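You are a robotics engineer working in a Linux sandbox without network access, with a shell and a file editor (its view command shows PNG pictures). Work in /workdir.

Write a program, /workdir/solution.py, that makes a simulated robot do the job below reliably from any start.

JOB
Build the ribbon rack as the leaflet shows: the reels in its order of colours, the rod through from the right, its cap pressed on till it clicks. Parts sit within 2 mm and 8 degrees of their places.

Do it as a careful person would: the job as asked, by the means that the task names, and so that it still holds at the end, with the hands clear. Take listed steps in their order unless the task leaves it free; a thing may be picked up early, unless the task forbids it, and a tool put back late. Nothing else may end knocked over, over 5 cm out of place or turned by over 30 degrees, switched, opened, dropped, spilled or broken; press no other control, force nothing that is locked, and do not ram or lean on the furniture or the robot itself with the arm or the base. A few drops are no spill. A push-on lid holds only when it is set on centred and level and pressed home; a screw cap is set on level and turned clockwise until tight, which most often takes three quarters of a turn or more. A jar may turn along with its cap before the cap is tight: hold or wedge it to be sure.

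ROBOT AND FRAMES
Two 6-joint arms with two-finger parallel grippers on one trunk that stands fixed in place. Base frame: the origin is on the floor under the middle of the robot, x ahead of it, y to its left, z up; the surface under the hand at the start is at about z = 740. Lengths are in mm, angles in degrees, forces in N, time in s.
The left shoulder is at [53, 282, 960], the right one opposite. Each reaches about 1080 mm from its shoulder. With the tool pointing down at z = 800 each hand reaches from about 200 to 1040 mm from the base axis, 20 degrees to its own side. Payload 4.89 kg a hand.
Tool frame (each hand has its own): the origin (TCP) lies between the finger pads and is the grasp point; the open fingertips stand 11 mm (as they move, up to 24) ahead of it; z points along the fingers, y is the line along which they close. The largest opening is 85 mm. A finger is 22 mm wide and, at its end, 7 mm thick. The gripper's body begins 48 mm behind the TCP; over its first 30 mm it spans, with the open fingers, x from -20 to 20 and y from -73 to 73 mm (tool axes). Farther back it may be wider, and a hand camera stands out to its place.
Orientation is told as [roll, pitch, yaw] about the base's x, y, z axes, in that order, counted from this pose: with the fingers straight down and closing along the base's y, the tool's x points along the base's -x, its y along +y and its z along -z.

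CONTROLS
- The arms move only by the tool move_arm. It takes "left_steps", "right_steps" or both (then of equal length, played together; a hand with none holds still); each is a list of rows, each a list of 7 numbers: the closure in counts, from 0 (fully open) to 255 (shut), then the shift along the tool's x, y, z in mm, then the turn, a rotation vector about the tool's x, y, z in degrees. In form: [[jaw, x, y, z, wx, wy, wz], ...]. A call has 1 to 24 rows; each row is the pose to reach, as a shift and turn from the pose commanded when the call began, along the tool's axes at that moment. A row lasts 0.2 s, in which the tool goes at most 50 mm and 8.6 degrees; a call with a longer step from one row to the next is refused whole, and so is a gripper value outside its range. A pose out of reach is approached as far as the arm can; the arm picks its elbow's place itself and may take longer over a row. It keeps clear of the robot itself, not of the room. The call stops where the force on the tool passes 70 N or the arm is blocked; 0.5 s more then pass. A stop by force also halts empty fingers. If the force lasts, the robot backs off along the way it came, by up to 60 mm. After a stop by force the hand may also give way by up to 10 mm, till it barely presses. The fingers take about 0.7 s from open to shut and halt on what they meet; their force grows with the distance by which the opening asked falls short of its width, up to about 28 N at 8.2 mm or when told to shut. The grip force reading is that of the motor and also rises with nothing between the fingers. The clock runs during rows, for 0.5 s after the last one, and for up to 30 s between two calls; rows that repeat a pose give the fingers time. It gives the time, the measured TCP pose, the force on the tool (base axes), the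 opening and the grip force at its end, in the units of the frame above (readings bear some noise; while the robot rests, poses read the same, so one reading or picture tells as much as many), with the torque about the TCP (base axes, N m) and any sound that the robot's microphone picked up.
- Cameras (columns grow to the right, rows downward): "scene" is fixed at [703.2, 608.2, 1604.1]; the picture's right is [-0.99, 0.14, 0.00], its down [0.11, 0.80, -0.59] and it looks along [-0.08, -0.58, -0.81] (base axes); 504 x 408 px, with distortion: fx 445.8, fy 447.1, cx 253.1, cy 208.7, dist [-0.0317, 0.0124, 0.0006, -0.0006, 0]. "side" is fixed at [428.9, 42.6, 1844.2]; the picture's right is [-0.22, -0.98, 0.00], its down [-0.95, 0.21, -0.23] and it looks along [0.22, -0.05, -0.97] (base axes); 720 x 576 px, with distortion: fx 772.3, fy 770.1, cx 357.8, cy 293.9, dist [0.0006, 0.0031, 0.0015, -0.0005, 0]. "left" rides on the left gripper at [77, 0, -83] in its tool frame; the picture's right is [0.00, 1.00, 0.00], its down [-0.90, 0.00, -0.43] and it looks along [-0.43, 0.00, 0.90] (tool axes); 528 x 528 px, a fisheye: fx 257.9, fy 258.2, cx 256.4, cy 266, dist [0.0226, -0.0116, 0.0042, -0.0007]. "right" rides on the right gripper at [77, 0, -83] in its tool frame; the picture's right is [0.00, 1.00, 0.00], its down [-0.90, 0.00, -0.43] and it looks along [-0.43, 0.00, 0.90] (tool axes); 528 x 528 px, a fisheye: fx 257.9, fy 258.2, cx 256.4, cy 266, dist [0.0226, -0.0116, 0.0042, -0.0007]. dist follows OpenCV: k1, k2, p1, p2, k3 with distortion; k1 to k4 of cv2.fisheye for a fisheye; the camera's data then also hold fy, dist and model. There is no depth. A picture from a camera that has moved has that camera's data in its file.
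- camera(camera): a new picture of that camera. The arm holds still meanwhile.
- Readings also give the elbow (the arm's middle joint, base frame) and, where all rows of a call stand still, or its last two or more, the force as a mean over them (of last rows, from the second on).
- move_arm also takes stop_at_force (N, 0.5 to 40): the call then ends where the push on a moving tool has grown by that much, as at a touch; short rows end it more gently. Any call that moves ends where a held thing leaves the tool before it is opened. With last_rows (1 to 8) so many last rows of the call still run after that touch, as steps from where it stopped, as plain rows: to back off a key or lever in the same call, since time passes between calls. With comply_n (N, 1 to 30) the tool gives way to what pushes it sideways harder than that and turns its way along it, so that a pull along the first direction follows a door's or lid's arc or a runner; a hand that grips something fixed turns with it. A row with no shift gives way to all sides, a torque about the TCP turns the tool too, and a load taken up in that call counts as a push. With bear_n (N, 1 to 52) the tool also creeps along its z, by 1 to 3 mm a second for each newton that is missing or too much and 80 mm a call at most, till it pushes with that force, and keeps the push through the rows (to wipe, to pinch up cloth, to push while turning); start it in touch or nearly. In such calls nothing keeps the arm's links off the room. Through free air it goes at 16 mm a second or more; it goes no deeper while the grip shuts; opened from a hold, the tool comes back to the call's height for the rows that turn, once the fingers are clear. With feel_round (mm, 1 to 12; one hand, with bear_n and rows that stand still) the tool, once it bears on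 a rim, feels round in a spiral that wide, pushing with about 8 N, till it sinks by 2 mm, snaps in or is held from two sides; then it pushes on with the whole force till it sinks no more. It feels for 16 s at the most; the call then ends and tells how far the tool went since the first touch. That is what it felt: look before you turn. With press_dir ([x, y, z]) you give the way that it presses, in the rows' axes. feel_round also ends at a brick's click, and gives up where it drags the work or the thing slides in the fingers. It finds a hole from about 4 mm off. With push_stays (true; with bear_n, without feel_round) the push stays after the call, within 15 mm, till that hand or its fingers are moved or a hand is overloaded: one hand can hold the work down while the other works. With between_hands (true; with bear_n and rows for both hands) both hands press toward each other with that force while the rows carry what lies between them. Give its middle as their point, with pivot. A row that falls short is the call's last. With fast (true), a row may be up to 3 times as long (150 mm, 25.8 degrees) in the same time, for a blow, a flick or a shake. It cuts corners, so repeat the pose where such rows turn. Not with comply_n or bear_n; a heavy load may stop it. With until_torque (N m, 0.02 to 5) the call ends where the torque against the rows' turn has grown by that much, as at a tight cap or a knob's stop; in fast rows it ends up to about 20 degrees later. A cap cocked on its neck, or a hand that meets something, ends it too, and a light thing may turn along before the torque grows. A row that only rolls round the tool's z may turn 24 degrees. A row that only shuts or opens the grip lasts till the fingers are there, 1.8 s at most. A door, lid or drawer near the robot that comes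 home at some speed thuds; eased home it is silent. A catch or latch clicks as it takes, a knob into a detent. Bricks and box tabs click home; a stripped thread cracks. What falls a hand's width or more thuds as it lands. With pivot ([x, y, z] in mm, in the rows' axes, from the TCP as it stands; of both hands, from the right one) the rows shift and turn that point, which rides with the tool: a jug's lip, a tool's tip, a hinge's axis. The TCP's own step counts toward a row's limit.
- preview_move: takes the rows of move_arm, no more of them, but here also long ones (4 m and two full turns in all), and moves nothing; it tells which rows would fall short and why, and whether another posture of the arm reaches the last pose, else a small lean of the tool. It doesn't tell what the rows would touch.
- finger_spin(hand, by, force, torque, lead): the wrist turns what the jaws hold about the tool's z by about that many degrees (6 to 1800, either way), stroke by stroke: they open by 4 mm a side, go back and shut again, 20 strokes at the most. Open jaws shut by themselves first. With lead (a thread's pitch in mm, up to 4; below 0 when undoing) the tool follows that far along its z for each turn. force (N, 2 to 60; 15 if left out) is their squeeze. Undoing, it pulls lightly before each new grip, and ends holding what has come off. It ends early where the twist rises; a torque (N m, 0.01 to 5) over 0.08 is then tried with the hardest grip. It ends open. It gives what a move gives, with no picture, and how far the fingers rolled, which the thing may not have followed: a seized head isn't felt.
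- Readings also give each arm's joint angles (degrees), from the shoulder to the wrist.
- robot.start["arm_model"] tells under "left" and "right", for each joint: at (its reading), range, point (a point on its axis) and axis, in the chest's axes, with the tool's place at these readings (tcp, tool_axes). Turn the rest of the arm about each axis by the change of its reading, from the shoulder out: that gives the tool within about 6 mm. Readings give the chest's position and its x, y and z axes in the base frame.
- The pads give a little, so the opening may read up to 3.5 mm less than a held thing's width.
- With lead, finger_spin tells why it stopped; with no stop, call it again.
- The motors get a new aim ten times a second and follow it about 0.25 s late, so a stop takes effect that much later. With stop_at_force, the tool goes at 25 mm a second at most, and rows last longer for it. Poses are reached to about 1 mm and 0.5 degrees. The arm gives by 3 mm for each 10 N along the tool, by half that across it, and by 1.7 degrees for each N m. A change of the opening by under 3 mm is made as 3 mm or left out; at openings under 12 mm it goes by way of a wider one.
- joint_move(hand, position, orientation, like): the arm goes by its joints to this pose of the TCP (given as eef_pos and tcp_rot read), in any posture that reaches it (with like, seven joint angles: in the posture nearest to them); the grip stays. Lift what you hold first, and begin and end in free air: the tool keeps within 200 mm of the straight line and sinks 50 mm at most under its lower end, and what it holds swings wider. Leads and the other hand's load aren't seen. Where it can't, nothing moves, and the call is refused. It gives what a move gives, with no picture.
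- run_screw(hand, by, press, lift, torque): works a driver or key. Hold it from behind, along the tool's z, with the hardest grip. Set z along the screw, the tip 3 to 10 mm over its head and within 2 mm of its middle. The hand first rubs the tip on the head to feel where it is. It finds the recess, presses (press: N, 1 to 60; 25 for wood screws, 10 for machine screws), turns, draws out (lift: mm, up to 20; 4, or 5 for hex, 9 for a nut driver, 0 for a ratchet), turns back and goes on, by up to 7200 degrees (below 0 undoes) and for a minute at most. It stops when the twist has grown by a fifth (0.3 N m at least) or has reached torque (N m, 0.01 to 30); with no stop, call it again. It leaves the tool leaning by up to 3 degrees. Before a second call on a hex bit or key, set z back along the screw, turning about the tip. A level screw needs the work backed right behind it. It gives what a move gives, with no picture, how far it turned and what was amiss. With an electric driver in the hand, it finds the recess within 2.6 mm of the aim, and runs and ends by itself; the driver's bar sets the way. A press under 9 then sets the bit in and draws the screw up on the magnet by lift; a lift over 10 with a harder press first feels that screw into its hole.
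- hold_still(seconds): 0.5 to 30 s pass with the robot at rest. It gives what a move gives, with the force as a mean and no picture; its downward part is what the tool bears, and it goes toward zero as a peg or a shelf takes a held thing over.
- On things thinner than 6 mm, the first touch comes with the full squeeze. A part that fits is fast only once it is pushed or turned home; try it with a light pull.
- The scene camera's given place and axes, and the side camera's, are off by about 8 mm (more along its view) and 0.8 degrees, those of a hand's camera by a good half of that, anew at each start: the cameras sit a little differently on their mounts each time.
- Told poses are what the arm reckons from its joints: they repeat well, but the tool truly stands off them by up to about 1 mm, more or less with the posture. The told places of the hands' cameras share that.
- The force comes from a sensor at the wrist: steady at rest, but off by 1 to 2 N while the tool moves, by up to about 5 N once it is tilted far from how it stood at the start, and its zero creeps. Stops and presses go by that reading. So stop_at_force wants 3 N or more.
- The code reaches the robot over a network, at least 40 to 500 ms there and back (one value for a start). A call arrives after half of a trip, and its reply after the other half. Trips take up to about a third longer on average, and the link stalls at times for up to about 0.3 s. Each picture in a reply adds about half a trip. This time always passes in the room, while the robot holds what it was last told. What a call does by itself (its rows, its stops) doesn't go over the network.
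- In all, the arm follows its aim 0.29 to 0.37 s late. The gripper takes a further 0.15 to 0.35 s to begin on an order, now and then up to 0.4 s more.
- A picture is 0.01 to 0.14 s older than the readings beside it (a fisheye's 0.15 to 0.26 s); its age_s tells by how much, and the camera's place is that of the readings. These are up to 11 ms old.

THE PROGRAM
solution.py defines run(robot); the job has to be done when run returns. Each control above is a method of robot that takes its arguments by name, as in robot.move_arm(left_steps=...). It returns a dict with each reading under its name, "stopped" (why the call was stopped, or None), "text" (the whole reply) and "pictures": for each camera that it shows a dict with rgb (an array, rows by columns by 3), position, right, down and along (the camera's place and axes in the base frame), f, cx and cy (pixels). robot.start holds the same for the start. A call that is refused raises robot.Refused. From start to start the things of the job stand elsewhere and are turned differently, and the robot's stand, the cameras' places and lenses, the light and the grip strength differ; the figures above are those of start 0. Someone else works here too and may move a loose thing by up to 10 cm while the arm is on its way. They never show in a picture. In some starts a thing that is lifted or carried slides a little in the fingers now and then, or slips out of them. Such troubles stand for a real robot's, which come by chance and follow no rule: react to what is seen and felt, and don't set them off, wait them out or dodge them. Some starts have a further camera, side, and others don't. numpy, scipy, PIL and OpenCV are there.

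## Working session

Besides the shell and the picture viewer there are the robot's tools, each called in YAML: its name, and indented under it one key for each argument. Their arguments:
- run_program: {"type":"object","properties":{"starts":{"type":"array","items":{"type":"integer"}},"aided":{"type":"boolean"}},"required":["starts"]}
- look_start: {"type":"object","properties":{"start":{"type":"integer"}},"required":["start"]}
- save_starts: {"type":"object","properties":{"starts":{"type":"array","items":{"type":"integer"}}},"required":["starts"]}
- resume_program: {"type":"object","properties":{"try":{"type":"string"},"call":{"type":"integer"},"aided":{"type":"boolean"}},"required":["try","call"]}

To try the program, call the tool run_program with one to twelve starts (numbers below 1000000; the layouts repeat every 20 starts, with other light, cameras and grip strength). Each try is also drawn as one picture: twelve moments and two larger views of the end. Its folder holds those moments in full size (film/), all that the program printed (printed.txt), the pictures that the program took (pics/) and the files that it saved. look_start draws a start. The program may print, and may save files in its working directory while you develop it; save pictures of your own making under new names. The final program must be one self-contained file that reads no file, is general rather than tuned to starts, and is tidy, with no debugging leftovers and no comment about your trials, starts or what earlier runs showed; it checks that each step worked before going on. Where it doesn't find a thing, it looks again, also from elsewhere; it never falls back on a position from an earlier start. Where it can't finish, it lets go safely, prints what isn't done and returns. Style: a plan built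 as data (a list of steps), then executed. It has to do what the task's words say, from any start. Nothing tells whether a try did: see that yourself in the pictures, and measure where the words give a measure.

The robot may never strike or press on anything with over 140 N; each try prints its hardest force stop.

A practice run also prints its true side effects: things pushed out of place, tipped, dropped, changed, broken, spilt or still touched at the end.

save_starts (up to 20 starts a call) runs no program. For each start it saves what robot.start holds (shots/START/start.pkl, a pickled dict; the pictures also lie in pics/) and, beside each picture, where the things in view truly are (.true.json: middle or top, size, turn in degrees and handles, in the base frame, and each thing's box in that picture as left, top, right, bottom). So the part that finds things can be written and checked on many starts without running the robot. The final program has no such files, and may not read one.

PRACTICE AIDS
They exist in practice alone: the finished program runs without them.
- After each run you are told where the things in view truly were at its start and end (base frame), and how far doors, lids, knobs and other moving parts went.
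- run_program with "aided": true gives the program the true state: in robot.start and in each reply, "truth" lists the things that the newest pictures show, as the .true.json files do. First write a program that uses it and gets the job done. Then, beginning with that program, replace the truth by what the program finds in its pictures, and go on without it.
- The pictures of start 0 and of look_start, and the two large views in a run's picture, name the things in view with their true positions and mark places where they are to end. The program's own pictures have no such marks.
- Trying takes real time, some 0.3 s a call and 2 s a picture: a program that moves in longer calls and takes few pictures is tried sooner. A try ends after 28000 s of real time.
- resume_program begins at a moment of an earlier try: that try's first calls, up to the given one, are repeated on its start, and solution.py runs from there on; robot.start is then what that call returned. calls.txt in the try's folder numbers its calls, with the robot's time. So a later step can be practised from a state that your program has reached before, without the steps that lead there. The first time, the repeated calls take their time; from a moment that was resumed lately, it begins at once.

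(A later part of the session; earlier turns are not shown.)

```bash
cd /workdir && cat src/70_handling.py src/90_plan.py tail_dev.py
```

```text
# --------------------------------------------------------------------------
# Taking parts up, setting them down and letting them into their seats
# --------------------------------------------------------------------------
GUARD = 6.0                         # N at which a careful move stops
NUDGES = 0.6 * np.array([(0, 0), (0, 0), (1, 0), (-1, 0), (0, 1), (0, -1), (1, 1), (-1, -1), (1, -1), (-1, 1)])


def close_by(A, B, mm, degrees):
    distance, angle = gap(A, B)
    return distance < mm and angle < degrees


def off_the_table(tool, kind):
    lowest = place(tool, gripper_shape(int(kind.width)).corners)[:, 2].min()
    return shifted(tool, max(0, TABLE + 1.2 - lowest) * Z)


def squared(held, hold):
    """A part's pose in the tool's frame, once the closing pads have centred it and set it square."""
    spin = rotation_vector(held[:3, :3] @ hold[:3, :3])[1]
    return pose(place(held, hold[:3, 3]) * (1, 0, 1)) @ turn(Y, spin) @ inverse(hold)


def take(bench, thing, goals, way, hands=None):
    """Picks a thing up with a grip that suits one of the goals. Gives the grip, or None if there is none."""
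    kind = thing.kind
    for _ in range(4):
        grip = choose_grip(bench, thing, goals, way, hands)
        if grip is None:
            return None
        hand, thing.pose = grip.hand, grip.start
        hand.set_jaw(open_for(kind))
        thing.spurned.append(grip.start @ grip.tool)
        bench.travel(hand, shifted(grip.start @ grip.tool, LOOK_FROM * Z))
        bench.sight(thing, [hand.look()])
        if not close_by(thing.pose, grip.start, 4, 5):
            thing.spurned.pop()
            continue
        tool = off_the_table(thing.pose @ grip.tool, kind)
        hand.move(shifted(tool, 0.8 * LOOK_FROM * Z), tool, mm=5, guard=GUARD)
        bench.sight(thing, [hand.look()])
        tool = off_the_table(thing.pose @ grip.tool, kind)
        if not close_by(hand.tool, tool, 1.5, 3) and close_by(hand.tool, tool, 5, 6):
            hand.move(tool, mm=2.5, guard=GUARD)
        if close_by(hand.tool, tool, 2.5, 4):
            hand.fingers(0)
            if -4 < hand.width - kind.width < 2.5:
                hand.load, hand.held = thing, squared(inverse(hand.tool) @ thing.pose, grip.tool)
                thing.seat, thing.spurned = None, []
                return grip
            hand.fingers(open_for(kind))
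        hand.move(shifted(hand.tool, LOOK_FROM * Z))
    raise Setback(f"the {thing.name} could not be gripped")


def release(bench, hand, leeway):
    """Lets go, lifts the hand clear and looks where the part has stayed."""
    thing, hand.load = hand.load, None
    thing.leeway = leeway
    hand.fingers(let_go(thing.kind))
    hand.move(shifted(hand.tool, 12 * Z), shifted(hand.tool, 60 * Z), mm=20)
    return hand.look()


def free_spots(bench, thing, wish, margin=45):
    """Places within both hands' reach with room for a thing and a hand round it, the nearest first."""
    free = np.uint8((bench.skyline(thing) == 0) & TableMap.area(*bench.table))
    room = cv2.distanceTransform(free, cv2.DIST_L2, 5) * TableMap.CELL
    spots = np.array(list(itertools.product(range(420, 760, 20), range(-260, 261, 20))), float)
    lack = np.maximum(0, thing.shape.radius + margin - sample(room, TableMap.cells(spots)))
    return spots[np.argsort(norm(spots - wish[:2], axis=1) + 12 * lack)]


def resting_poses(kind, spot, rests):
    yaws = range(0, 360, 30) if kind.shape.radius < 60 else (90, -90)
    return [on_table(*spot, yaw) @ shifted(rest, -place(rest, kind.shape.middle) * (1, 1, 0))
            for rest in rests for yaw in yaws]


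def set_down(bench, hand, goal):
    """Puts what the hand holds on the table."""
    thing = hand.load
    bench.travel(hand, shifted(goal @ inverse(hand.held), 18 * Z))
    if thing is not bench.base:
        bench.shows_held(hand, [hand.look()])
    tool = off_the_table(goal @ inverse(hand.held), thing.kind)
    hand.move(shifted(tool, 8 * Z), tool, mm=3, guard=GUARD)
    thing.pose = goal
    bench.sight(thing, [release(bench, hand, RESTING)])


def table_rests(kind):
    return kind.rests[1:] if kind is ROD else kind.rests


def put_away(bench, hand):
    """Puts what the hand holds on a free place: in a stable way if the grip allows one, else as it hangs."""
    thing, skyline = hand.load, bench.skyline(hand.load)
    spots = free_spots(bench, thing, thing.middle)
    for spot in spots[:40:4]:
        goals = resting_poses(thing.kind, spot, table_rests(thing.kind))
        if thing.kind.round:
            goals = [goal @ turn(X, roll) for goal in goals for roll in range(0, 360, 30)]
        for goal in sorted(goals, key=lambda goal: gap(goal, thing.pose)[1] + 3 * tilt(goal @ inverse(hand.held))):
            tool = goal @ inverse(hand.held)
            if (tilt(tool) < STEEPEST and off_the_table(tool, thing.kind)[2, 3] - tool[2, 3] < 12
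                    and bench.arm_room(hand, tool, skyline) > 0 and bench.clearance(hand.shape, [tool], thing) > 5):
                return set_down(bench, hand, goal)
    lowest = place(thing.pose, thing.shape.corners)[:, 2].min()
    set_down(bench, hand, shifted(thing.pose, (*(spots[0] - thing.middle[:2]), TABLE - lowest)))


def move_aside(bench, thing):
    """Lays a thing where it is easier to get at."""
    for spot in free_spots(bench, thing, np.array([540, 40]))[:12:4]:
        grip = take(bench, thing, resting_poses(thing.kind, spot, table_rests(thing.kind)), 18 * Z)
        if grip:
            return set_down(bench, grip.hand, grip.goal)
    thing.leeway, thing.spurned = None, []
    raise Setback(f"no hand can get at the {thing.name}")


def seat_error(bench, thing):
    """Shift along the rack's axes, and angle, by which a part is off its place."""
    now, home, kind = inverse(bench.base.pose) @ thing.pose, thing.home, thing.kind
    ways = [now, now @ HALF_TURN] if kind.reversible else [now]
    angle = min(gap(rolled_like(way, home) if kind.round else way, home)[1] for way in ways)
    return place(now, kind.shape.middle) - place(home, kind.shape.middle), angle


def sits(bench, thing, play=(0, 0, 0)):
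    shift, angle = seat_error(bench, thing)
    return norm(np.maximum(np.abs(shift) - play - thing.kind.play * X, 0)) < 1.8 and angle < 7


def fetch(bench, thing, hands=None):
    """Takes a thing so that it can go to its seat; the grip's goal is given in the rack's frame."""
    kind = thing.kind
    for _ in range(3):
        rack = bench.base.pose
        goals = [rack @ thing.home @ turn(X, lean) @ way for lean in kind.leans
                 for way in ([pose(), HALF_TURN] if kind.reversible else [pose()])]
        grip = take(bench, thing, goals, rack[:3, :3] @ kind.approach, hands)
        if grip:
            grip.goal = inverse(rack) @ grip.goal
            return grip
        move_aside(bench, thing)
    raise Setback(f"no grip brings the {thing.name} to its seat")


def tool_at(bench, grip, shift):
    """The tool's pose with the held part shifted off its seat along the rack's axes."""
    return bench.base.pose @ shifted(grip.goal, shift) @ inverse(grip.hand.held)


def line_up(bench, grip, shift, pictures=None):
    """Measures part and base and corrects the hand, till the part stands at a shift from its seat."""
    for _ in range(4):
        bench.measure(grip.hand, pictures() if pictures else [grip.hand.look()])
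        tool = tool_at(bench, grip, shift)
        settled = close_by(grip.hand.tool, tool, 2, 1.2)
        if close_by(grip.hand.tool, tool, 12, 15):
            grip.hand.move(tool, mm=20)
        else:
            bench.travel(grip.hand, tool)
        if settled:
            return
    raise Setback(f"the {grip.hand.load.name} does not keep still in the fingers")


def let_in(bench, grip):
    """Lowers the held part into its seat; after a touch on the way it lifts and lines up anew."""
    hand, thing = grip.hand, grip.hand.load
    above = np.array(thing.kind.approach, float)
    bench.travel(hand, tool_at(bench, grip, above))
    for nudge in NUDGES:
        line_up(bench, grip, above + (*nudge, 0))
        depths = np.r_[above[2]:14:-5, 14:grip.short:-2.5, grip.short]
        hand.move(*(tool_at(bench, grip, (*nudge, depth)) for depth in depths[1:]), mm=5.1, guard=GUARD)
        left = seat_error(bench, thing)[0][2]
        if left < thing.kind.short + 1:
            return
        hand.move(shifted(hand.tool, (above[2] - left) * Z), mm=15)
    raise Setback(f"the {thing.name} does not go into its seat")


# --------------------------------------------------------------------------
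# The plan, in the leaflet's order
# --------------------------------------------------------------------------
@dataclass
class Step:
    title: str                      # for a part, its name
    action: callable
    seat: np.ndarray = None         # the part's place in the rack


PLAN = [
    Step("finding the kit", survey),
    Step("standing the base", face_base),
    Step("left cheek", seat_part, pose((-CHEEK_X, AXIS_Y, SLOT_FLOOR))),
    Step("right cheek", seat_part, pose((CHEEK_X, AXIS_Y, SLOT_FLOOR))),
    *(Step(f"divider {n}", seat_part, pose(((n - 3.5) * PITCH, AXIS_Y, SLOT_FLOOR))) for n in range(1, 7)),
    *(Step(f"{colour} reel", seat_part, pose(((n - 3) * PITCH, AXIS_Y, AXIS_Z))) for n, colour in enumerate(RIBBONS)),
    Step("the check before the rod", inspect),
    Step("rod", thread_rod, pose((CHEEK_FACE, AXIS_Y, ROD_Z))),
    Step("cap", press_cap, pose((-CHEEK_FACE - 1.2, AXIS_Y, ROD_Z))),
    Step("ruler", seat_part, pose((0, PEG_Y, BASE_TOP))),
    Step("centring the reels", centre_reels),
]
ATTEMPTS = 8


def free_hands(bench):
    for hand in bench.hands:
        hand.backing = False
        hand.move(shifted(hand.tool, max(0, TABLE + 140 - hand.tool[2, 3]) * Z), mm=25)
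    for hand in bench.hands:
        if hand.load:
            put_away(bench, hand)


def recover(bench):
    """After a setback: lifts the hands, empties the fingers and finds what is lost."""
    free_hands(bench)
    if PLAN[0].title in bench.done:
        for thing in bench.things.values():
            if thing.leeway is None:
                bench.find(thing)


def withdraw(bench):
    with contextlib.suppress(Setback):
        free_hands(bench)
    for hand in bench.hands:
        with contextlib.suppress(Setback):
            bench.park(hand)


def carry_out(bench, step):
    if step.seat is None:
        step.action(bench)
    else:
        bench.things[step.title].home = step.seat
        step.action(bench, bench.things[step.title])
    bench.done.add(step.title)


def run(robot):
    bench, setbacks, troubled = Bench(robot), collections.Counter(), False
    while due := [step for step in PLAN if step.title not in bench.done]:
        if setbacks[due[0].title] == ATTEMPTS:
            break
        try:
            if troubled:
                recover(bench)
            carry_out(bench, due[0])
            troubled = False
        except Setback as setback:
            print(f"{due[0].title}: {setback}")
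            setbacks[due[0].title] += 1
            troubled = True
    withdraw(bench)
    print("not done: " + ", ".join(step.title for step in due) if due else "the rack is built")
# ---- dev tail ----
import pickle, time, os, json, traceback, sys
np.set_printoptions(precision=1, suppress=True, linewidth=200)
CFG = json.load(open('/workdir/cfg.json'))
LOG = open('log.txt', 'w'); STATES = open('states.pkl', 'wb')
D = type('D', (), dict(n=0, bench=None, t=0.0, truth=None, cpu=0))
def log(*a): print(f'[{D.n} {D.t:.0f}s]', *a, file=LOG, flush=True)
def dump(b):
    return dict(table=b.table, done=set(b.done), things={k: {f: getattr(t, f) for f in ('pose', 'leeway', 'seat', 'home')} for k, t in b.things.items()},
                hands={h.side: dict(mount=h.mount, offset=h.offset, jaw=h.jaw, load=h.load and h.load.name, held=h.held, backing=h.backing) for h in b.hands},
                readings={k: v for k, v in b.left.link.readings.items() if k not in ('pictures',)})
def restore(b, s):
    b.table = s['table']; b.done = s.get('done', set())
    for k, v in s['things'].items(): b.things[k].__dict__.update(v)
    for h in b.hands:
        h.__dict__.update(s['hands'][h.side]); h.load = h.load and b.things[h.load]
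_call = Link.call
def call(self, control, **a):
    if D.bench: pickle.dump((D.n, dump(D.bench)), STATES); STATES.flush()
    r = _call(self, control, **a); D.n += 1; D.t = r.get('time', D.t)
    if control == 'camera': D.truth = r.get('truth')
    heard = [l for l in r['text'].split('\n') if 'heard' in l or 'sound' in l]
    if r.get('stopped') or heard or ('left_steps' in a and 'right_steps' in a):
        sides = [s for s in ('left', 'right') if s + '_steps' in a]
        log('  !', (r.get('stopped') or '')[:75], heard, *[(s, np.array(r[s + '_eef_pos']), np.array(r[s + '_force'])) for s in sides])
    return r
Link.call = call
def versus(t):
    names = {'base': 'rack base'}
    own = names.get(t.name) or {CHEEK: 'end cheek', DIVIDER: 'divider', REEL: 'ribbon reel'}.get(t.kind)
    c = [np.array(q['centre']) for q in (D.truth or []) if q['name'] == own and 'centre' in q]
    if not c or t.pose is None: return ''
    e = min((t.middle - q for q in c), key=norm)
    return f'err{e}'
_near = Search.near
def near(self, at, *a, **k):
    t = time.process_time(); g = _near(self, at, *a, **k); D.last = f'm{g.merit:.2f} q{g.quality:.2f} n{g.support} moved{place(g.pose, g.shape.middle) - place(at, g.shape.middle)} {gap(g.pose, at)[1]:.1f}deg cpu{time.process_time() - t:.1f}'
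    return g
Search.near = near
def wrapm(cls, name, after):
    f = getattr(cls, name) if cls else globals()[name]
    def g(*a, **k):
        r = None
        try:
            r = f(*a, **k); return r
        finally:
            try: after(r, *a, **k)
            except Exception as e: log('logfail', name, repr(e))
    if cls: setattr(cls, name, g)
    else: globals()[name] = g
wrapm(Bench, 'shows', lambda r, b, t, *a, **k: log('  sight', t.name, D.last, versus(t)))
wrapm(Bench, 'shows_held', lambda r, b, h, *a: log('  held', h.load.name, D.last, versus(h.load), 'w', h.width))
wrapm(Bench, 'search', lambda r, b, t, v, rests, *a, **k: log('  search', t.name, len(v), 'views', 'rests' if rests else 'free', *[f'{g.merit:.2f}{g.pose[:3, 3].round()}' for g in r[:3]]))
wrapm(Bench, 'find', lambda r, b, t: log('  find', t.name, t.leeway is not None, versus(t)))
wrapm(None, 'choose_grip', lambda g, b, t, *a, **k: log('  grip', t.name, g and f"{g.hand.side} c{g.cost:.1f} t{tilt(g.start @ g.tool):.0f}/{tilt(g.goal @ g.tool):.0f} s{g.short:.0f}"))
wrapm(Hand, 'fingers', lambda r, h, o: log('  fingers', h.side, o, '->', h.width))
_print = print
def print(*a, **k):
    if not k: log('PRINT', *a)
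    _print(*a, **k)
_init = Bench.__init__
def init(self, robot):
    _init(self, robot); D.bench = self
    res = CFG.get('resume')
    if res:
        f = open(f"/workdir/runs/{res['try']}/states.pkl", 'rb')
        while True:
            n, s = pickle.load(f)
            if n == res['call']: break
        restore(self, s); D.n = n
        for p in PLAN:
            if p.seat is not None and p.title in self.done: self.things[p.title].home = p.seat
        self.left.link.clicked = 'cap' in self.done
        if 'step' in res: self.done = {p.title for p in PLAN[:[p.title for p in PLAN].index(res['step'])]}
    if CFG.get('until'): PLAN[:] = PLAN[:[p.title for p in PLAN].index(CFG['until']) + 1]
Bench.__init__ = init
_carry = carry_out
def carry_out(b, step):
    log('STEP', step.title, f'cpu {time.process_time():.0f}'); return _carry(b, step)
wrapm(Bench, 'in_rack', lambda g, b, t, v: log('  in_rack', t.name, len(v), f'q{g.quality:.2f} n{g.support}', place(inverse(b.base.pose) @ g.pose, t.shape.middle) - place(t.home, t.shape.middle)))
_run = run
def run(robot):
    try: _run(robot)
    except Exception:
        log(traceback.format_exc()); _print('CRASH', traceback.format_exc()[-300:])
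    if D.bench: pickle.dump((D.n, dump(D.bench)), STATES); STATES.flush()
    log('END', f'cpu {time.process_time():.0f} rss {__import__("resource").getrusage(0).ru_maxrss >> 10}')
```

```bash
cd /workdir && cat src/80_steps.py
```

```text
# --------------------------------------------------------------------------
# The steps. Each one checks its own result and raises Setback if it is wrong.
# --------------------------------------------------------------------------
LIGHT_GUARD = 4.0                   # N, less than it takes to shove the full rack
HARDEST_PRESS = 52.0                # N on the cap


def spot(bench, thing, views):
    """Finds a thing that lies in its usual way."""
    guesses = bench.search(thing, views, thing.kind.rests[:1])
    if guesses and guesses[0].merit > SURE:
        bench.note(thing, guesses[0].pose)
    else:
        bench.find(thing)


def survey(bench):
    """Finds the table and the kit, and calibrates the hands' cameras on the base."""
    things = bench.things
    for thing in things.values():
        thing.pose, thing.leeway = thing.pose if thing is bench.room else None, None
    views = bench.overview()
    middle, foot = find_table(views)
    bench.table = middle[0] - 390, foot[0] + 170, middle[1] - 585, middle[1] + 585
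    bench.note(bench.room, on_table(*foot, 0))
    spot(bench, bench.base, views)
    angles = (-80, 25), (-35, 50), (0, 5), (45, 35), (90, 15)
    close = (bench.look_at(hand, bench.base.middle, 230, yaw if hand is bench.right else -yaw, slant)
             for hand in (bench.right, bench.left) for yaw, slant in angles)
    bench.note(bench.base, calibrate(bench.hands, close, bench.base, [bench.room]))

    full = Thing("holder", FULL_HOLDER, "wood")
    spot(bench, full, views)
    bench.note(things["holder"], full.pose)
    sort_plates(bench, [full.pose @ pose(slot) for slot in HOLDER_SLOTS], views)
    sort_reels(bench, views)
    spot(bench, things["ruler"], views)
    spot(bench, things["rod"], views)
    rod = things["rod"].pose
    bench.note(things["stand"], on_table(*place(rod, (-116, 0, 0))[:2], heading(rod)))
    spot(bench, things["cap"], views)


def sort_plates(bench, slots, views):
    """The two darkest plates in the holder are the cheeks."""
    search = Search(Thing("plate", DIVIDER), views, [])

    def lightness(slot):
        top = place(slot, np.c_[np.zeros(12), arc(14, (0, 48), step=30)])
        return np.median([sample(views[v].tones, views[v].project(top))[:, 2] for v in search.best_views(top[0], 3)])

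    slots = sorted(slots, key=lightness)
    for kind, own in ((CHEEK, slots[:2]), (DIVIDER, slots[2:])):
        plates = [thing for thing in bench.things.values() if thing.kind is kind]
        for plate, slot in zip(plates, sorted(own, key=lambda slot: slot[1, 3])):
            bench.note(plate, slot, LOOSE)


def sort_reels(bench, views):
    """Finds the reels by their shape, then tells them apart by hue."""
    any_reel, found = Thing("reel", REEL), []
    for guess in bench.search(any_reel, views, REEL.rests[:1]):
        if guess.merit > SURE and all(gap(guess.pose, other)[0] > 40 for other in found):
            found.append(guess.pose)
    search, colours = Search(any_reel, views, []), list(RIBBONS)
    errors = np.array([[search.hue_error(at, colour) for at in found] for colour in colours])
    for c, f in zip(*linear_sum_assignment(errors ** 2)):
        bench.note(bench.things[f"{colours[c]} reel"], found[f])
    for colour in colours:
        if bench.things[f"{colour} reel"].leeway is None:
            bench.find(bench.things[f"{colour} reel"])


def well_placed(at):
    return abs(wrap(heading(at) + 90)) < 20 and 500 < at[0, 3] < 790 and abs(at[1, 3]) < 160 and at[2, 2] > 0.999


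def face_base(bench):
    """Stands the base with its pegs toward the robot, where both hands reach both of its ends."""
    base = bench.base
    if well_placed(base.pose):
        return
    skyline = bench.skyline(base)
    footprint = np.array(list(itertools.product(np.linspace(-1, 1, 27), np.linspace(-1, 1, 11), [0])))

    def crowding(at):
        return sum(weight * sample(skyline, TableMap.cells(place(at, footprint * (127 + margin, 53 + margin, 0)))).any()
                   for margin, weight in ((0, 1e4), (15, 150), (35, 80)))

    places = [on_table(x, y, yaw) for x in range(520, 760, 15) for y in range(-135, 136, 15) for yaw in (-102, -90, -78)]
    goal = min(places, key=lambda at: crowding(at) + gap(at, on_table(640, 0, -90))[0] + 5 * abs(heading(at) + 90))
    grip = take(bench, base, [goal], 18 * Z)
    if grip is None:
        return move_aside(bench, base) or face_base(bench)
    set_down(bench, grip.hand, goal)
    if not well_placed(base.pose):
        raise Setback("the base does not face the robot")


def hand_for(bench, x):
    return bench.right if x > 0 else bench.left


def rack_views(bench, x):
    """Pictures of the rack about a place along it, from the front and from above."""
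    target, ahead = place(bench.base.pose, (x, AXIS_Y, AXIS_Z)), heading(bench.base.pose) + 90
    views = [bench.look_at(hand_for(bench, x), target, 215, ahead + yaw, slant)
             for yaw, slant in ((x / 5, 50), (0, 8))]
    bench.sight(bench.base, views, 2, 1)
    return views


def is_seated(bench, thing, views):
    """Looks whether a part is in its seat, with more pictures where the given ones leave a doubt."""
    if not (views and bench.shows_in_rack(thing, views) and sits(bench, thing)):
        if not bench.shows_in_rack(thing, rack_views(bench, thing.home[0, 3])):
            bench.lose(thing)
    seated = thing.leeway is not None and sits(bench, thing)
    thing.seat = inverse(bench.base.pose) @ thing.pose if seated else None
    return seated


def check_seat(bench, thing, views=None):
    if not is_seated(bench, thing, views):
        bench.done.discard(thing.name)
        raise Setback(f"the {thing.name} does not sit in its place")


def seat_part(bench, thing):
    """Sets a cheek, a divider, a reel or the ruler into the base."""
    views = None
    if not sits(bench, thing):
        grip = fetch(bench, thing)
        let_in(bench, grip)
        thing.pose = bench.base.pose @ thing.home
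        views = [release(bench, grip.hand, LOOSE)]
        bench.sight(bench.base, views, 2, 1)
    check_seat(bench, thing, views)


def thirds(parts):
    """The middle of each third of the rack, and the parts that belong there."""
    return [(x, [part for part in parts if abs(part.home[0, 3] - x) < 41]) for x in (-80, 0, 80)]


def inspect(bench):
    """Looks the whole rack over; the step of a part that is amiss comes due again."""
    for x, parts in thirds(bench.riders(bench.base)):
        views = rack_views(bench, x)
        for part in parts:
            check_seat(bench, part, views)


def rack_x(bench, at):
    return (inverse(bench.base.pose) @ at)[0, 3]


def watch_rod(bench, hand):
    """Pictures of the rod's way in, by the hand that holds it and by the other one."""
    mouth = place(bench.base.pose, (CHEEK_FACE + 30, AXIS_Y, AXIS_Z))
    ahead, watcher = heading(bench.base.pose) + 90, bench.other(hand)
    views = [bench.look_at(watcher, mouth, 220, ahead + yaw, slant) for yaw, slant in ((-40, 20), (-15, 62))]
    return views + [hand.look()]


def tip_inside(bench, rod):
    x, y, z = place(inverse(bench.base.pose) @ rod.pose, -ROD_LENGTH * X)
    return -200 < x < CHEEK_FACE + 3 and np.hypot(y - AXIS_Y, z - AXIS_Z) < 14


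def feed_rod(bench, grip):
    """Leads the held rod through the holes as far as the fingers can go; the other hand watches the base."""
    hand, rod, watcher = grip.hand, grip.hand.load, bench.other(grip.hand)
    stages = np.linspace(ROD_LENGTH - 15, grip.short, 4)
    for nudge in 2 * NUDGES:
        out = min(ROD.approach[0], rack_x(bench, rod.pose) - CHEEK_FACE + 8)
        line_up(bench, grip, (out, *nudge), lambda: watch_rod(bench, hand))
        bench.look_at(watcher, place(bench.base.pose, (-50, 0, 30)), 240, heading(bench.base.pose) + 80, 45)
        aims, before = [tool_at(bench, grip, (stage, *nudge)) for stage in stages if stage < out], bench.base.pose
        for aim in aims:
            stopped = hand.move(aim, mm=5, guard=LIGHT_GUARD)
            bench.sight(bench.base, [watcher.look()], 5, 1)
            if stopped or not close_by(before, bench.base.pose, 3, 1):
                break
        else:
            return
    raise Setback("the rod does not pass the holes")


def upright(bench, hand, x, z):
    """The tool pointing down over the rod's axis, with the camera toward the middle of the rack."""
    outward = 1 if hand is bench.right else -1
    return bench.base.pose @ pose((x, AXIS_Y, z), np.diag([-outward, outward, -1.0]))


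def pusher(bench, hand, x):
    """The tool's pose with the side of the shut fingers at x on the rod's axis."""
    return upright(bench, hand, x, AXIS_Z + fingertip(0) - 11) @ pose(-11 * X)


def push_knob(bench):
    """The right hand's shut fingers push the rod's knob up to the cheek, and stay behind it."""
    hand, rod = bench.right, bench.things["rod"]
    hand.set_jaw(0)
    bench.travel(hand, pusher(bench, hand, rack_x(bench, rod.pose) + KNOB_LENGTH + 12))
    hand.move(pusher(bench, hand, CHEEK_FACE + KNOB_LENGTH - 1.5), mm=4, guard=LIGHT_GUARD)
    rod.pose = bench.base.pose @ pose((rack_x(bench, hand.tool) - 11 - KNOB_LENGTH, AXIS_Y, ROD_Z))


def step_back(bench, hand):
    """Draws pushing fingers back from the rack's end and lifts them."""
    back = hand.tool @ pose(-10 * X)
    hand.move(back, shifted(back, 60 * Z), mm=15)


def thread_rod(bench, rod):
    """Leads the rod in from the right and pushes it home."""
    if not sits(bench, rod, (ROD.short + 10, 2, 3)):
        grip = fetch(bench, rod, [bench.right])
        hand = grip.hand
        if tip_inside(bench, rod):
            hand.move(tool_at(bench, grip, (rack_x(bench, rod.pose) - CHEEK_FACE, 0, 0)), mm=3)
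        else:
            bench.travel(hand, tool_at(bench, grip, ROD.approach))
        try:
            feed_rod(bench, grip)
        except Setback:
            if hand.load:
                depth = CHEEK_FACE + ROD.approach[0] - rack_x(bench, rod.pose)
                hand.move(shifted(hand.tool, max(0, depth) * rod.pose[:3, 0]), mm=5)
            raise
        release(bench, hand, LOOSE)
    push_knob(bench)
    step_back(bench, bench.right)
    check_seat(bench, rod)


def start_cap(bench, cap):
    """Takes the cap and slips it over the rod's tip, with the other hand behind the knob."""
    grip = fetch(bench, cap, [bench.left])
    bench.travel(grip.hand, tool_at(bench, grip, CAP.approach))
    push_knob(bench)
    bench.right.backing = True
    for nudge in 2 * NUDGES:
        line_up(bench, grip, np.add(CAP.approach, (0, *nudge)))
        grip.hand.move(tool_at(bench, grip, (-grip.short, *nudge)), mm=2.5, guard=GUARD)
        if seat_error(bench, cap)[0][0] > -CAP.short:
            return release(bench, grip.hand, LOOSE)
        grip.hand.move(tool_at(bench, grip, (CAP.approach[0], *nudge)), mm=5)
    raise Setback("the cap does not go over the rod")


def squeeze(bench):
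    """Both hands' shut fingers close in on cap and knob till the cap clicks, then draw back."""
    link, axis = bench.left.link, bench.base.pose[:3, 0]

    def advance(mm):
        link.call("move_arm", **{f"{hand.side}_steps": [[SHUT, mm, 0, 0, 0, 0, 0]] * 2 for hand in bench.hands})
        return np.subtract(bench.right.reading("force"), bench.left.reading("force")) @ axis / 2

    unloaded, gone = advance(-2), 0
    while not link.clicked and gone < 22:
        gone += 0.8
        if abs(advance(0.8) - unloaded) > HARDEST_PRESS:
            break
    advance(-gone - 5)


def press_cap(bench, cap):
    """Sets the cap on the rod's left end and presses it on till it clicks."""
    hand = bench.left
    if sits(bench, cap, (CAP.short + 3, 1, 1)):
        push_knob(bench)
        bench.right.backing = True
    else:
        start_cap(bench, cap)
    hand.set_jaw(0)
    bench.travel(hand, pusher(bench, hand, rack_x(bench, cap.pose) - CAP_LENGTH - 10))
    hand.move(pusher(bench, hand, -CHEEK_FACE - CAP_LENGTH), mm=2.5, guard=3)
    squeeze(bench)
    bench.right.backing = False
    for pressing in bench.hands:
        step_back(bench, pressing)
    check_seat(bench, cap)
    if not hand.link.clicked:
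        raise Setback("the cap has not clicked")


def slide_reel(bench, reel):
    """Takes a reel by its rim and slides it along the rod to the middle of its bay."""
    hand = hand_for(bench, reel.home[0, 3])
    height = AXIS_Z + fingertip(REEL.width) - 9
    tool = upright(bench, hand, rack_x(bench, reel.pose), height)
    hand.set_jaw(REEL.width + 12)
    bench.travel(hand, shifted(tool, 45 * Z))
    if not hand.move(tool, mm=5, guard=GUARD):
        hand.fingers(REEL.width - 3)
        hand.move(upright(bench, hand, reel.home[0, 3], height + 0.4), mm=1)
        hand.fingers(REEL.width + 10)
    hand.move(shifted(hand.tool, 45 * Z), mm=20)


def centre_reels(bench):
    """Brings back the reels that the rod has dragged along."""
    for x, reels in thirds([thing for thing in bench.things.values() if thing.kind is REEL]):
        for _ in range(5):
            views = rack_views(bench, x)
            astray = [r for r in reels if bench.shows_in_rack(r, views) and abs(seat_error(bench, r)[0][0]) > 1.1]
            if not astray:
                break
            for reel in reversed(astray):
                slide_reel(bench, reel)
        else:
            raise Setback("the reels do not stay in the middle of their bays")
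```

```bash
cd /workdir && cat src/30_vision.py
```

```text
# --------------------------------------------------------------------------
# Vision: fisheye views, fitting shapes to their edges, searching for parts
# --------------------------------------------------------------------------
CAMERA = pose((77, 0, -83)) @ turn(Y, -25.45) @ turn(Z, 90)
GAMMA = 2.2
SURE, LIKELY = 1.15, 0.9            # merits of a fit


def sample(image, pixels, how=cv2.INTER_LINEAR):
    """The image's values at an array of pixel positions; 0 outside."""
    flat = pixels.reshape(-1, 2).astype(np.float32)
    padded = np.pad(flat, ((0, -len(flat) % 512 + 512), (0, 0))).reshape(-1, 512, 2)
    values = cv2.remap(image, padded, None, how)
    return values.reshape(-1, *image.shape[2:])[:len(flat)].reshape(pixels.shape[:-1] + image.shape[2:])


def hue_of(tones):
    """Hue and depth of colours."""
    warm, green = tones[..., 0] - WHITE, 1.15 * tones[..., 1]
    return np.degrees(np.arctan2(green, warm)), np.hypot(warm, green)


def nearest_edges(image, pixels, normals, span):
    """Offset and strength of the best edge along each normal."""
    steps = np.arange(-span - 1, span + 1.01, 0.5)
    along = normals[:, ::-1] * (1, -1)
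    line = pixels[:, None] + steps[:, None] * normals[:, None]
    lines = line + np.array([-1, 0, 1])[:, None, None, None] * along[:, None]
    profile = sample(image, lines, cv2.INTER_CUBIC).mean(0)
    seen = 255 * np.maximum(profile, 0) ** (1 / GAMMA)
    slope, strength = (norm(p[:, 2:] - p[:, :-2], axis=2) for p in (profile, seen))
    peaks = (slope[:, 1:-1] >= slope[:, :-2]) & (slope[:, 1:-1] >= slope[:, 2:])
    merit = strength[:, 1:-1] * peaks * np.exp(-(steps[2:-2] / span) ** 2)
    rows, best = np.arange(len(pixels)), merit.argmax(1) + 1
    before, top, after = (slope[rows, best + k] for k in (-1, 0, 1))
    offset = steps[best + 1] + (before - after) / (4 * (before - 2 * top + after) - 1e-9)
    contrast = strength[rows, best] * 150 / (seen[rows, best + 1].mean(1) + 50)
    return np.clip(offset, -span, span), contrast * (merit.max(1) > 0)


class Camera:
    """Where a hand's camera was for one picture, and how its lens draws."""

    def __init__(self, hand, picture):
        axes = np.array([picture["right"], picture["down"], picture["along"]], float).T
        self.hand = hand
        self.told = pose(hand.reading("eef_pos"), Rotation.from_matrix(axes).as_matrix() @ CAMERA[:3, :3].T)
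        self.focal = np.array([picture["f"], picture["fy"]])
        self.centre = np.array([picture["cx"], picture["cy"]])
        self.lens = np.asarray(picture["dist"], float)

    @property
    def tool(self):
        return shifted(self.told, self.hand.offset)

    @property
    def frame(self):
        return self.tool @ CAMERA @ self.hand.mount

    @property
    def eye(self):
        return self.frame[:3, 3]

    def project(self, points, frame=None):
        local = place(inverse(self.frame if frame is None else frame), points)
        radius = np.hypot(local[..., 0], local[..., 1]) + 1e-9
        angle = np.arctan2(radius, local[..., 2])
        bent = angle * np.polyval(np.r_[self.lens[::-1], 1], np.minimum(angle, 1.5) ** 2)
        return local[..., :2] * (bent / radius)[..., None] * self.focal + self.centre


class View(Camera):
    """One picture of a hand's camera."""

    def __init__(self, hand, picture):
        super().__init__(hand, picture)
        self.camera, self.rgb = Camera(hand, picture), np.asarray(picture["rgb"])
        self.opening = round(hand.width)
        self.linear = cv2.GaussianBlur((self.rgb / np.float32(255)) ** GAMMA, (0, 0), 0.6)
        self.fields = {}

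    def cover(self, shape, at, grown=0):
        """A mask of the pixels that a shape takes up."""
        mask = np.zeros(self.rgb.shape[:2], np.uint8)
        share = np.linspace(0, 1, 5)[:, None, None]
        for hull in shape.hulls:
            ends = np.roll(hull, 1, 0), np.roll(hull, len(hull) // 2, 0)
            points = np.vstack([hull + share * (end - hull) for end in ends]).reshape(-1, 3)
            pixels = self.project(place(at, points)).round().astype(np.int32)
            if norm(pixels - self.centre, axis=1).min() < 300:
                cv2.fillConvexPoly(mask, cv2.convexHull(pixels), 1)
        return cv2.dilate(mask, np.ones((2 * grown + 1,) * 2, np.uint8)) > 0

    def open(self):
        """1 where the picture shows the room rather than the fingers or the lens's rim."""
        rows, columns = np.indices(self.rgb.shape[:2])
        inside = np.hypot(columns - self.centre[0], rows - self.centre[1]) < 255
        inside[:6] = inside[-6:] = inside[:, :6] = inside[:, -6:] = False
        fingers = self.cover(gripper_shape(self.opening, False), self.tool, 5)
        return (inside & ~fingers).astype(np.float32)

    def tones(self):
        """Log colour of each pixel against the table's."""
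        red, green, blue = np.log(255 * self.linear ** (1 / GAMMA) + 4).transpose(2, 0, 1)
        tones = np.dstack([red - blue, green - (red + blue) / 2, (red + green + blue) / 3])
        seen = tones[::3, ::3][self.open[::3, ::3] > 0]
        seen = seen[(np.abs(seen[:, 1]) < 0.1) & (seen[:, 2] > 3.7)]
        bluish = seen[seen[:, 0] <= min(np.percentile(seen[:, 0], 8) + 0.2, -0.06)]
        return tones - (np.median(bluish, 0) if len(bluish) > 200 else np.float32([-WHITE, 0, 5]))

    def tints(self):
        """The picture without its light and shade, so that highlights leave no edges."""
        return self.linear - self.linear.mean(2, keepdims=True) + np.float32(0.15)

    def likeness(self, paint):
        """0 to 1 for each pixel: how well it suits the paint."""
        if paint in RIBBONS:
            hue, depth = hue_of(self.tones)
            return np.clip(np.minimum(2 - np.abs(wrap(hue - RIBBONS[paint])) / 10, 10 * depth - 0.5), 0, 1)
        low, high = np.float32(PAINTS[paint]).T
        inside = np.minimum(self.tones - low, high - self.tones) / np.float32([0.1, 0.05, 0.2])
        return np.clip(0.5 + inside.min(2), 0, 1)

    def edge_field(self, blur):
        """Strength times doubled direction of the picture's edges."""
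        if blur not in self.fields:
            picture = 40 * np.log(255 * self.linear ** (1 / GAMMA) + 25)
            gx, gy = (cv2.Sobel(picture, cv2.CV_32F, *order) / 8 for order in ((1, 0), (0, 1)))
            doubled = np.dstack([(gx * gx - gy * gy).sum(2), 2 * (gx * gy).sum(2)])
            doubled *= (self.open / (np.hypot(doubled[..., 0], doubled[..., 1]) + 2.5))[..., None]
            self.fields[blur] = cv2.GaussianBlur(doubled, (0, 0), blur) * np.float32(0.75 + blur / 4)
        return self.fields[blur]

    def shown(self, shape, at, others):
        """Indices of a shape's edge samples that nothing hides here."""
        index = shape.outline(place(inverse(at), self.eye))
        pixels = self.project(place(at, shape.points[index]))
        index = index[(norm(pixels - self.centre, axis=1) < 245) & (pixels.min(1) > 8)]
        fingers = gripper_shape(self.opening, False), self.tool, 1.5
        for other, where, grown in [fingers] + [(*entry, 0.2) for entry in others]:
            back = inverse(where)
            points = place(back @ at, shape.points[index])
            index = index[~other.hides(points, place(back, self.eye), grown)]
        return index

    def edges_at(self, pixels, normals, span, shiny):
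        """Offset and strength of the edges near some pixels; polished metal goes by tint where it can."""
        offset, contrast = nearest_edges(self.linear, pixels, normals, span)
        if shiny.any():
            tinted = nearest_edges(self.tints, pixels, normals, span)
            offset, contrast = np.where(shiny & (tinted[1] > 5), tinted, (offset, contrast))
        return offset, contrast


@dataclass
class Guess:
    """A shape's pose, with its leeway in mm and degrees along the given axes."""
    shape: Shape
    pose: np.ndarray
    leeway: np.ndarray
    axes: np.ndarray = field(default_factory=lambda: np.eye(3))
    pivot: np.ndarray = None
    quality: float = 0.0
    support: int = 0
    merit: float = 0.0

    def __post_init__(self):
        if self.pivot is None:
            self.pivot = place(self.pose, self.shape.middle)

    @property
    def likely(self):
        return self.merit > LIKELY or (self.quality > 0.52 and self.support > 60)


def fit(views, guesses, others=(), spans=(5, 3, 2, 1.5)):
    """Moves the guesses till their edges lie on the pictures' edges."""
    first_view = 6 * len(guesses)
    leeway = [g.leeway for g in guesses] + [np.full(3 * len(views), 0.3 if len(views) > 1 else 1e-3)]
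    prior = np.concatenate(leeway) ** -2.0
    total = np.zeros(len(prior))
    for span in spans:
        blocks = []
        for (v, view), (k, guess) in itertools.product(enumerate(views), enumerate(guesses)):
            hiders = list(others) + [(g.shape, g.pose) for g in guesses if g is not guess]
            index = view.shown(guess.shape, guess.pose, hiders)
            if not len(index):
                continue
            own = slice(first_view + 3 * v, first_view + 3 * v + 3)
            frame = shifted(view.frame, total[own])
            points = place(guess.pose, guess.shape.points[index])
            pixels = view.project(points, frame)
            slopes = np.stack([view.project(points + 0.01 * e, frame) - pixels for e in np.eye(3)], 2) * 100
            along = np.einsum("nij,nj->ni", slopes, guess.shape.tangents[index] @ guess.pose[:3, :3].T)
            normals = unit(along[:, ::-1] * (1, -1))
            offset, contrast = view.edges_at(pixels, normals, span, guess.shape.shiny[index])
            pull = np.einsum("ni,nij->nj", normals, slopes)
            rows = np.zeros((len(index), len(prior)))
            rows[:, 6 * k:6 * k + 3] = pull @ guess.axes
            rows[:, 6 * k + 3:6 * k + 6] = np.radians(np.cross(points - guess.pivot, pull)) @ guess.axes
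            rows[:, own] = -pull
            trust = np.clip((contrast - 3) / 12, 0, 1) * np.clip(norm(along, axis=1), 0, 1)
            blocks.append((rows, offset, trust, contrast, np.full(len(index), k)))
        if not blocks:
            return
        rows, offset, trust, contrast, owner = (np.concatenate(column) for column in zip(*blocks))
        step = np.zeros(len(prior))
        for scale in np.geomspace(span / 2, span / 5, 6):
            weight = trust / (1 + ((offset - rows @ step) / scale) ** 2) ** 2 / 0.5 ** 2
            system = rows.T @ (rows * weight[:, None]) + np.diag(prior)
            step = np.linalg.solve(system, rows.T @ (weight * offset) - prior * total)
        total += step
        matched = (np.abs(offset - rows @ step) < 0.7) & (contrast > 5)
        for k, guess in enumerate(guesses):
            shift, spin = step[6 * k:6 * k + 6].reshape(2, 3) @ guess.axes.T
            guess.pose = pose(guess.pivot + shift, rotation(spin)) @ shifted(guess.pose, -guess.pivot)
            guess.pivot = guess.pivot + shift
            guess.support = int(matched[owner == k].sum())
            guess.quality = guess.support / max(np.sum(owner == k), 20)


class TableMap:
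    """Pictures laid flat on a level plane: rows along x, columns along y."""
    CELL, ORIGIN, SIZE = 2.0, np.array([100.0, -860.0]), (560, 860)

    @classmethod
    def of(cls, views, images, height):
        strips = []
        for cells in np.array_split(np.indices(cls.SIZE, np.int16).transpose(1, 2, 0), 16):
            points = np.dstack([cells * cls.CELL + cls.ORIGIN, np.full(cells.shape[:2], TABLE + height)])
            total, weights = 0, 1e-3
            for view, image in zip(views, images):
                pixels = view.project(points)
                weight = sample(view.open, pixels) * (300 / norm(points - view.eye, axis=2)) ** 6
                total, weights = total + weight * sample(image, pixels), weights + weight
            strips.append(np.float32(total / weights))
        return np.vstack(strips)

    @classmethod
    def area(cls, x0, x1, y0, y1):
        mask = np.zeros(cls.SIZE, bool)
        (r0, c0), (r1, c1) = np.maximum((np.array([[x0, y0], [x1, y1]]) - cls.ORIGIN) / cls.CELL, 0).astype(int)
        mask[r0:r1, c0:c1] = True
        return mask

    @classmethod
    def cells(cls, points):
        """Column and row under each point."""
        return ((points[..., :2] - cls.ORIGIN) / cls.CELL)[..., ::-1].round()

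    @classmethod
    def widened(cls, values, mm):
        size = 2 * int(mm / cls.CELL) + 1
        return cv2.dilate(values, cv2.getStructuringElement(cv2.MORPH_ELLIPSE, (size, size)))

    @classmethod
    def mean(cls, values, length, width):
        size = int(width / cls.CELL) | 1, int(length / cls.CELL) | 1
        return cv2.boxFilter(values, -1, size, borderType=cv2.BORDER_CONSTANT)

    @classmethod
    def peaks(cls, values, count, apart, least=-np.inf):
        values, found = values.copy(), []
        while len(found) < count and values.max() > least:
            row, column = np.unravel_index(values.argmax(), values.shape)
            found.append(np.array([row, column]) * cls.CELL + cls.ORIGIN)
            cv2.circle(values, (int(column), int(row)), int(apart / cls.CELL), -1e9, -1)
        return found


class Search:
    """Looks for one thing in some views, where the known things don't explain them."""

    def __init__(self, thing, views, known):
        self.kind, self.views = thing.kind, views
        self.others = [(t.shape, t.pose) for t in known]
        self.chance = np.random.default_rng(1)
        self.evidence, self.novel = [], []
        for view in views:
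            taken = np.zeros(view.open.shape, bool)
            lines = np.ones(view.open.shape, np.float32)
            for other in known:
                taken |= view.cover(other.shape, other.pose, 2)
                index = other.shape.outline(place(inverse(other.pose), view.eye))
                for pixel in view.project(place(other.pose, other.shape.points[index])):
                    cv2.circle(lines, tuple(int(round(c)) for c in pixel), 3, 0.35, -1)
            foreign = 1 - view.likeness("table")
            painted = view.likeness(thing.paint) if thing.paint else foreign
            suits = np.where(taken, 0.5 * painted - 0.3, 1.4 * foreign + 0.6 * painted - 1) * view.open
            self.evidence.append(cv2.GaussianBlur(suits, (0, 0), 1.5))
            self.novel.append(lines[..., None])
        stride = len(self.kind.shape.points) // 700 + 1
        self.some = self.chance.permutation(len(self.kind.shape.points))[::stride]

    def spots(self, area, count):
        """The likeliest places within an area of the table map."""
        filling = self.kind.filling
        size = np.sort(np.ptp(filling, axis=0))
        height = min(place(rest, filling)[:, 2].mean() for rest in self.kind.rests)
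        votes = TableMap.of(self.views, [np.maximum(e, 0) for e in self.evidence], height)
        votes = TableMap.mean(votes * area, size[1], size[1])
        return TableMap.peaks(votes, count, max(size[1], 30), 0.06)

    def score(self, poses, blur, chosen):
        """How well each of some poses suits the colours and edges of the chosen views."""
        edges = {v: self.views[v].edge_field(blur) * self.novel[v] for v in chosen}
        return np.concatenate([self.agreement(poses[i:i + 100], edges) for i in range(0, len(poses), 100)])

    def agreement(self, poses, fields):
        shape, some = self.kind.shape, self.some
        axes, origins = poses[:, :3, :3], poses[:, :3, 3]
        total, seen = np.zeros(len(poses)), np.zeros(len(poses))
        for v, edge_field in fields.items():
            view = self.views[v]
            pixels = view.project(self.kind.filling @ axes.transpose(0, 2, 1) + origins[:, None])
            seen += sample(view.open, pixels).mean(1)
            total += 0.5 * sample(self.evidence[v], pixels).mean(1)
            eyes = np.einsum("nij,ni->nj", axes, view.eye - origins)
            f1, f2 = (eyes @ n[some].T - np.sum(n[some] * shape.points[some], 1) for n in (shape.n1, shape.n2))
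            owner, index = np.nonzero(np.where(shape.sharp[some], np.maximum(f1, f2) > 15, f1 * f2 < 0))
            points = np.einsum("nij,nj->ni", axes[owner], shape.points[some[index]]) + origins[owner]
            pixels = view.project(points)
            ahead = points + np.einsum("nij,nj->ni", axes[owner], shape.tangents[some[index]])
            dx, dy = unit(view.project(ahead) - pixels).T
            edges = sample(edge_field, pixels)
            alike = edges[:, 0] * (dy * dy - dx * dx) - edges[:, 1] * 2 * dx * dy
            total += np.bincount(owner, alike, len(poses)) / (np.bincount(owner, None, len(poses)) + 5)
        return total / np.maximum(seen, 0.8 * len(fields))

    def hue_error(self, at, paint):
        """By how many degrees the thing's deepest colours differ from a ribbon's."""
        views = [self.views[v] for v in self.best_views(at[:3, 3], 3)]
        tones = [v.tones[cv2.erode(np.uint8(v.cover(self.kind.shape, at)), np.ones((3, 3))) * v.open > 0] for v in views]
        tones = np.vstack(tones + [np.zeros((1, 3))])
        depth = hue_of(tones)[1]
        return abs(wrap(hue_of(np.median(tones[depth >= np.percentile(depth, 70)], 0))[0] - RIBBONS[paint]))

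    def jitter(self, poses, mm, degrees, leeway, axes=np.eye(3)):
        """Poses shifted and turned at random, along those axes that have leeway."""
        shift, spin = (self.chance.normal(0, size, (len(poses), 3)) * (free > 2) @ axes.T
                       for size, free in ((mm, leeway[:3]), (degrees, leeway[3:])))
        centre = self.kind.filling.mean(0)
        out = poses.copy()
        out[:, :3, :3] = Rotation.from_rotvec(spin, degrees=True).as_matrix() @ poses[:, :3, :3]
        out[:, :3, 3] += shift + (poses[:, :3, :3] - out[:, :3, :3]) @ centre
        return out

    def best_views(self, point, count):
        ring = point + np.c_[arc(30, step=45), np.zeros(8)]
        merit = [sample(v.open, v.project(ring)).mean() ** 2 / norm(v.eye - point) for v in self.views]
        return [v for v in np.argsort(merit)[::-1][:count] if merit[v] >= 0.5 * max(merit)]

    def at(self, spot, rests):
        """The best fit near a spot: in one of the rests, or in any pose if there are none."""
        centre = self.kind.filling.mean(0)
        spread = np.ptp(self.kind.filling, axis=0).max() / 7 + 2
        chosen = self.best_views(np.r_[spot, TABLE + 20], 3)
        if rests:
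            seeds = [on_table(*spot, yaw) @ shifted(rest, -place(rest, centre) * (1, 1, 0))
                     for rest in rests for yaw in range(0, 360, 3)]
            return self.climb(self.jitter(np.array(seeds * 6), spread, 2, RESTING), chosen, spread, 8, 20, RESTING)
        seeds = np.tile(pose(np.r_[spot, TABLE + 40] - centre), (5000, 1, 1))
        return self.climb(self.jitter(seeds, np.array([spread, spread, 22]), 300, LOOSE), chosen, spread, 20, 20, LOOSE)

    def near(self, at, mm, degrees, leeway, axes=np.eye(3)):
        """The best fit close to a pose."""
        seeds = self.jitter(np.tile(at, (500, 1, 1)), mm, min(degrees, 200 / self.kind.shape.radius), leeway, axes)
        guess = self.climb(seeds, range(len(self.views)), mm / 2, 4, 4, leeway, axes, at)
        guess.pose = rolled_like(guess.pose, at) if self.kind.round else guess.pose
        return guess

    def below(self, at):
        """The best fit of a thing that has dropped from a pose without tumbling."""
        height = place(at, self.kind.shape.corners)[:, 2].min() - TABLE
        seeds = np.array([shifted(at, (up - height) * Z) for up in self.chance.uniform(0, 45, 1500)])
        chosen = self.best_views(np.r_[at[:2, 3], TABLE + 20], 3)
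        return self.climb(self.jitter(seeds, np.array([10, 10, 0]), 8, LOOSE), chosen, 6, 8, 8, LOOSE)

    def climb(self, seeds, chosen, spread, count, apart, leeway, axes=np.eye(3), expected=None):
        """Improves the best few of some poses by trial, then by fitting."""
        shape = self.kind.shape
        scores = self.score(seeds, 3, chosen)
        climbers, marks = [], shape.middle + np.array([[0, 0, 0], [40, 0, 0], [0, 0, 40 * (not self.kind.round)]])
        for seed in seeds[np.argsort(-scores)]:
            if all(norm(place(seed, marks) - place(c, marks), axis=1).max() > apart for c in climbers):
                climbers.append(seed)
            if len(climbers) == count:
                break
        climbers = np.array(climbers)
        for mm in np.geomspace(spread, 0.5, int(np.log(2 * spread) * np.sum(leeway > 2) / 1.5) + 2):
            trials = self.jitter(np.repeat(climbers, 30, 0), mm, np.degrees(mm / shape.radius), leeway, axes)
            trials[::30] = climbers
            scores = self.score(trials, 3 if mm > 2 else 1, chosen).reshape(-1, 30)
            climbers = trials.reshape(-1, 30, 4, 4)[np.arange(len(climbers)), scores.argmax(1)]
        starts = [*climbers[np.argsort(-scores.max(1))[:3]]] + ([] if expected is None else [expected])
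        guesses = [Guess(shape, start, leeway, axes) for start in starts]
        for guess in guesses:
            fit([self.views[v] for v in chosen], [guess], self.others, (4, 3, 2, 1.5))
            guess.merit = self.score(guess.pose[None], 1, chosen)[0] + guess.quality
        return max(guesses, key=lambda g: g.merit - (0 if expected is None else gap(g.pose, expected)[0] / 60))


def calibrate(hands, views, base, known):
    """Fits the cameras' mountings and the hands' offsets to views of the base; gives the base's pose."""
    corners, sightings = BASE.shape.corners[::5], []
    for view in views:
        guess = Search(base, [view], known).near(base.pose, 5, 1, LOOSE)
        if guess.quality > 0.55:
            sightings.append((view.camera, view.project(place(guess.pose, corners))))
    if any(sum(camera.hand is hand for camera, _ in sightings) < 3 for hand in hands):
        raise Setback("the base does not show well enough to calibrate the cameras")
    leeway = np.r_[20, 20, 5, np.tile([5, 5, 5, 0.5, 0.5, 0.5, 0.6, 0.6, 0.6], len(hands))]

    def adopt(values):
        for hand, own in zip(hands, values[3:].reshape(-1, 9)):
            hand.mount, hand.offset = nudged(pose(), own[:6]), own[6:]
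        return on_table(*(base.pose[:2, 3] + values[:2]), heading(base.pose) + values[2])

    def misfit(values):
        points = place(adopt(values), corners)
        errors = [(camera.project(points) - pixels).ravel() / np.sqrt(len(corners) / 8) for camera, pixels in sightings]
        return np.concatenate(errors + [0.4 * values / leeway])

    result = least_squares(misfit, np.zeros(len(leeway)), loss="soft_l1", f_scale=0.4)
    return adopt(result.x)


def find_table(views):
    """Middle of the table top, and middle of the leaflet's foot."""
    blue = TableMap.of(views, [2 * v.likeness("table") - 1 for v in views], 0)
    paper = TableMap.of(views, [2 * v.likeness("paper") - 1 for v in views], 0)
    middle, = TableMap.peaks(TableMap.mean(blue, 800, 1200), 1, 0)
    strip = TableMap.mean(paper - blue, 20, 420)
    rise = np.roll(strip, -5, 0) - np.roll(strip, 5, 0)
    foot, = TableMap.peaks(rise * TableMap.area(middle[0], middle[0] + 330, middle[1] - 300, middle[1] + 300), 1, 0)
    return middle, foot
```

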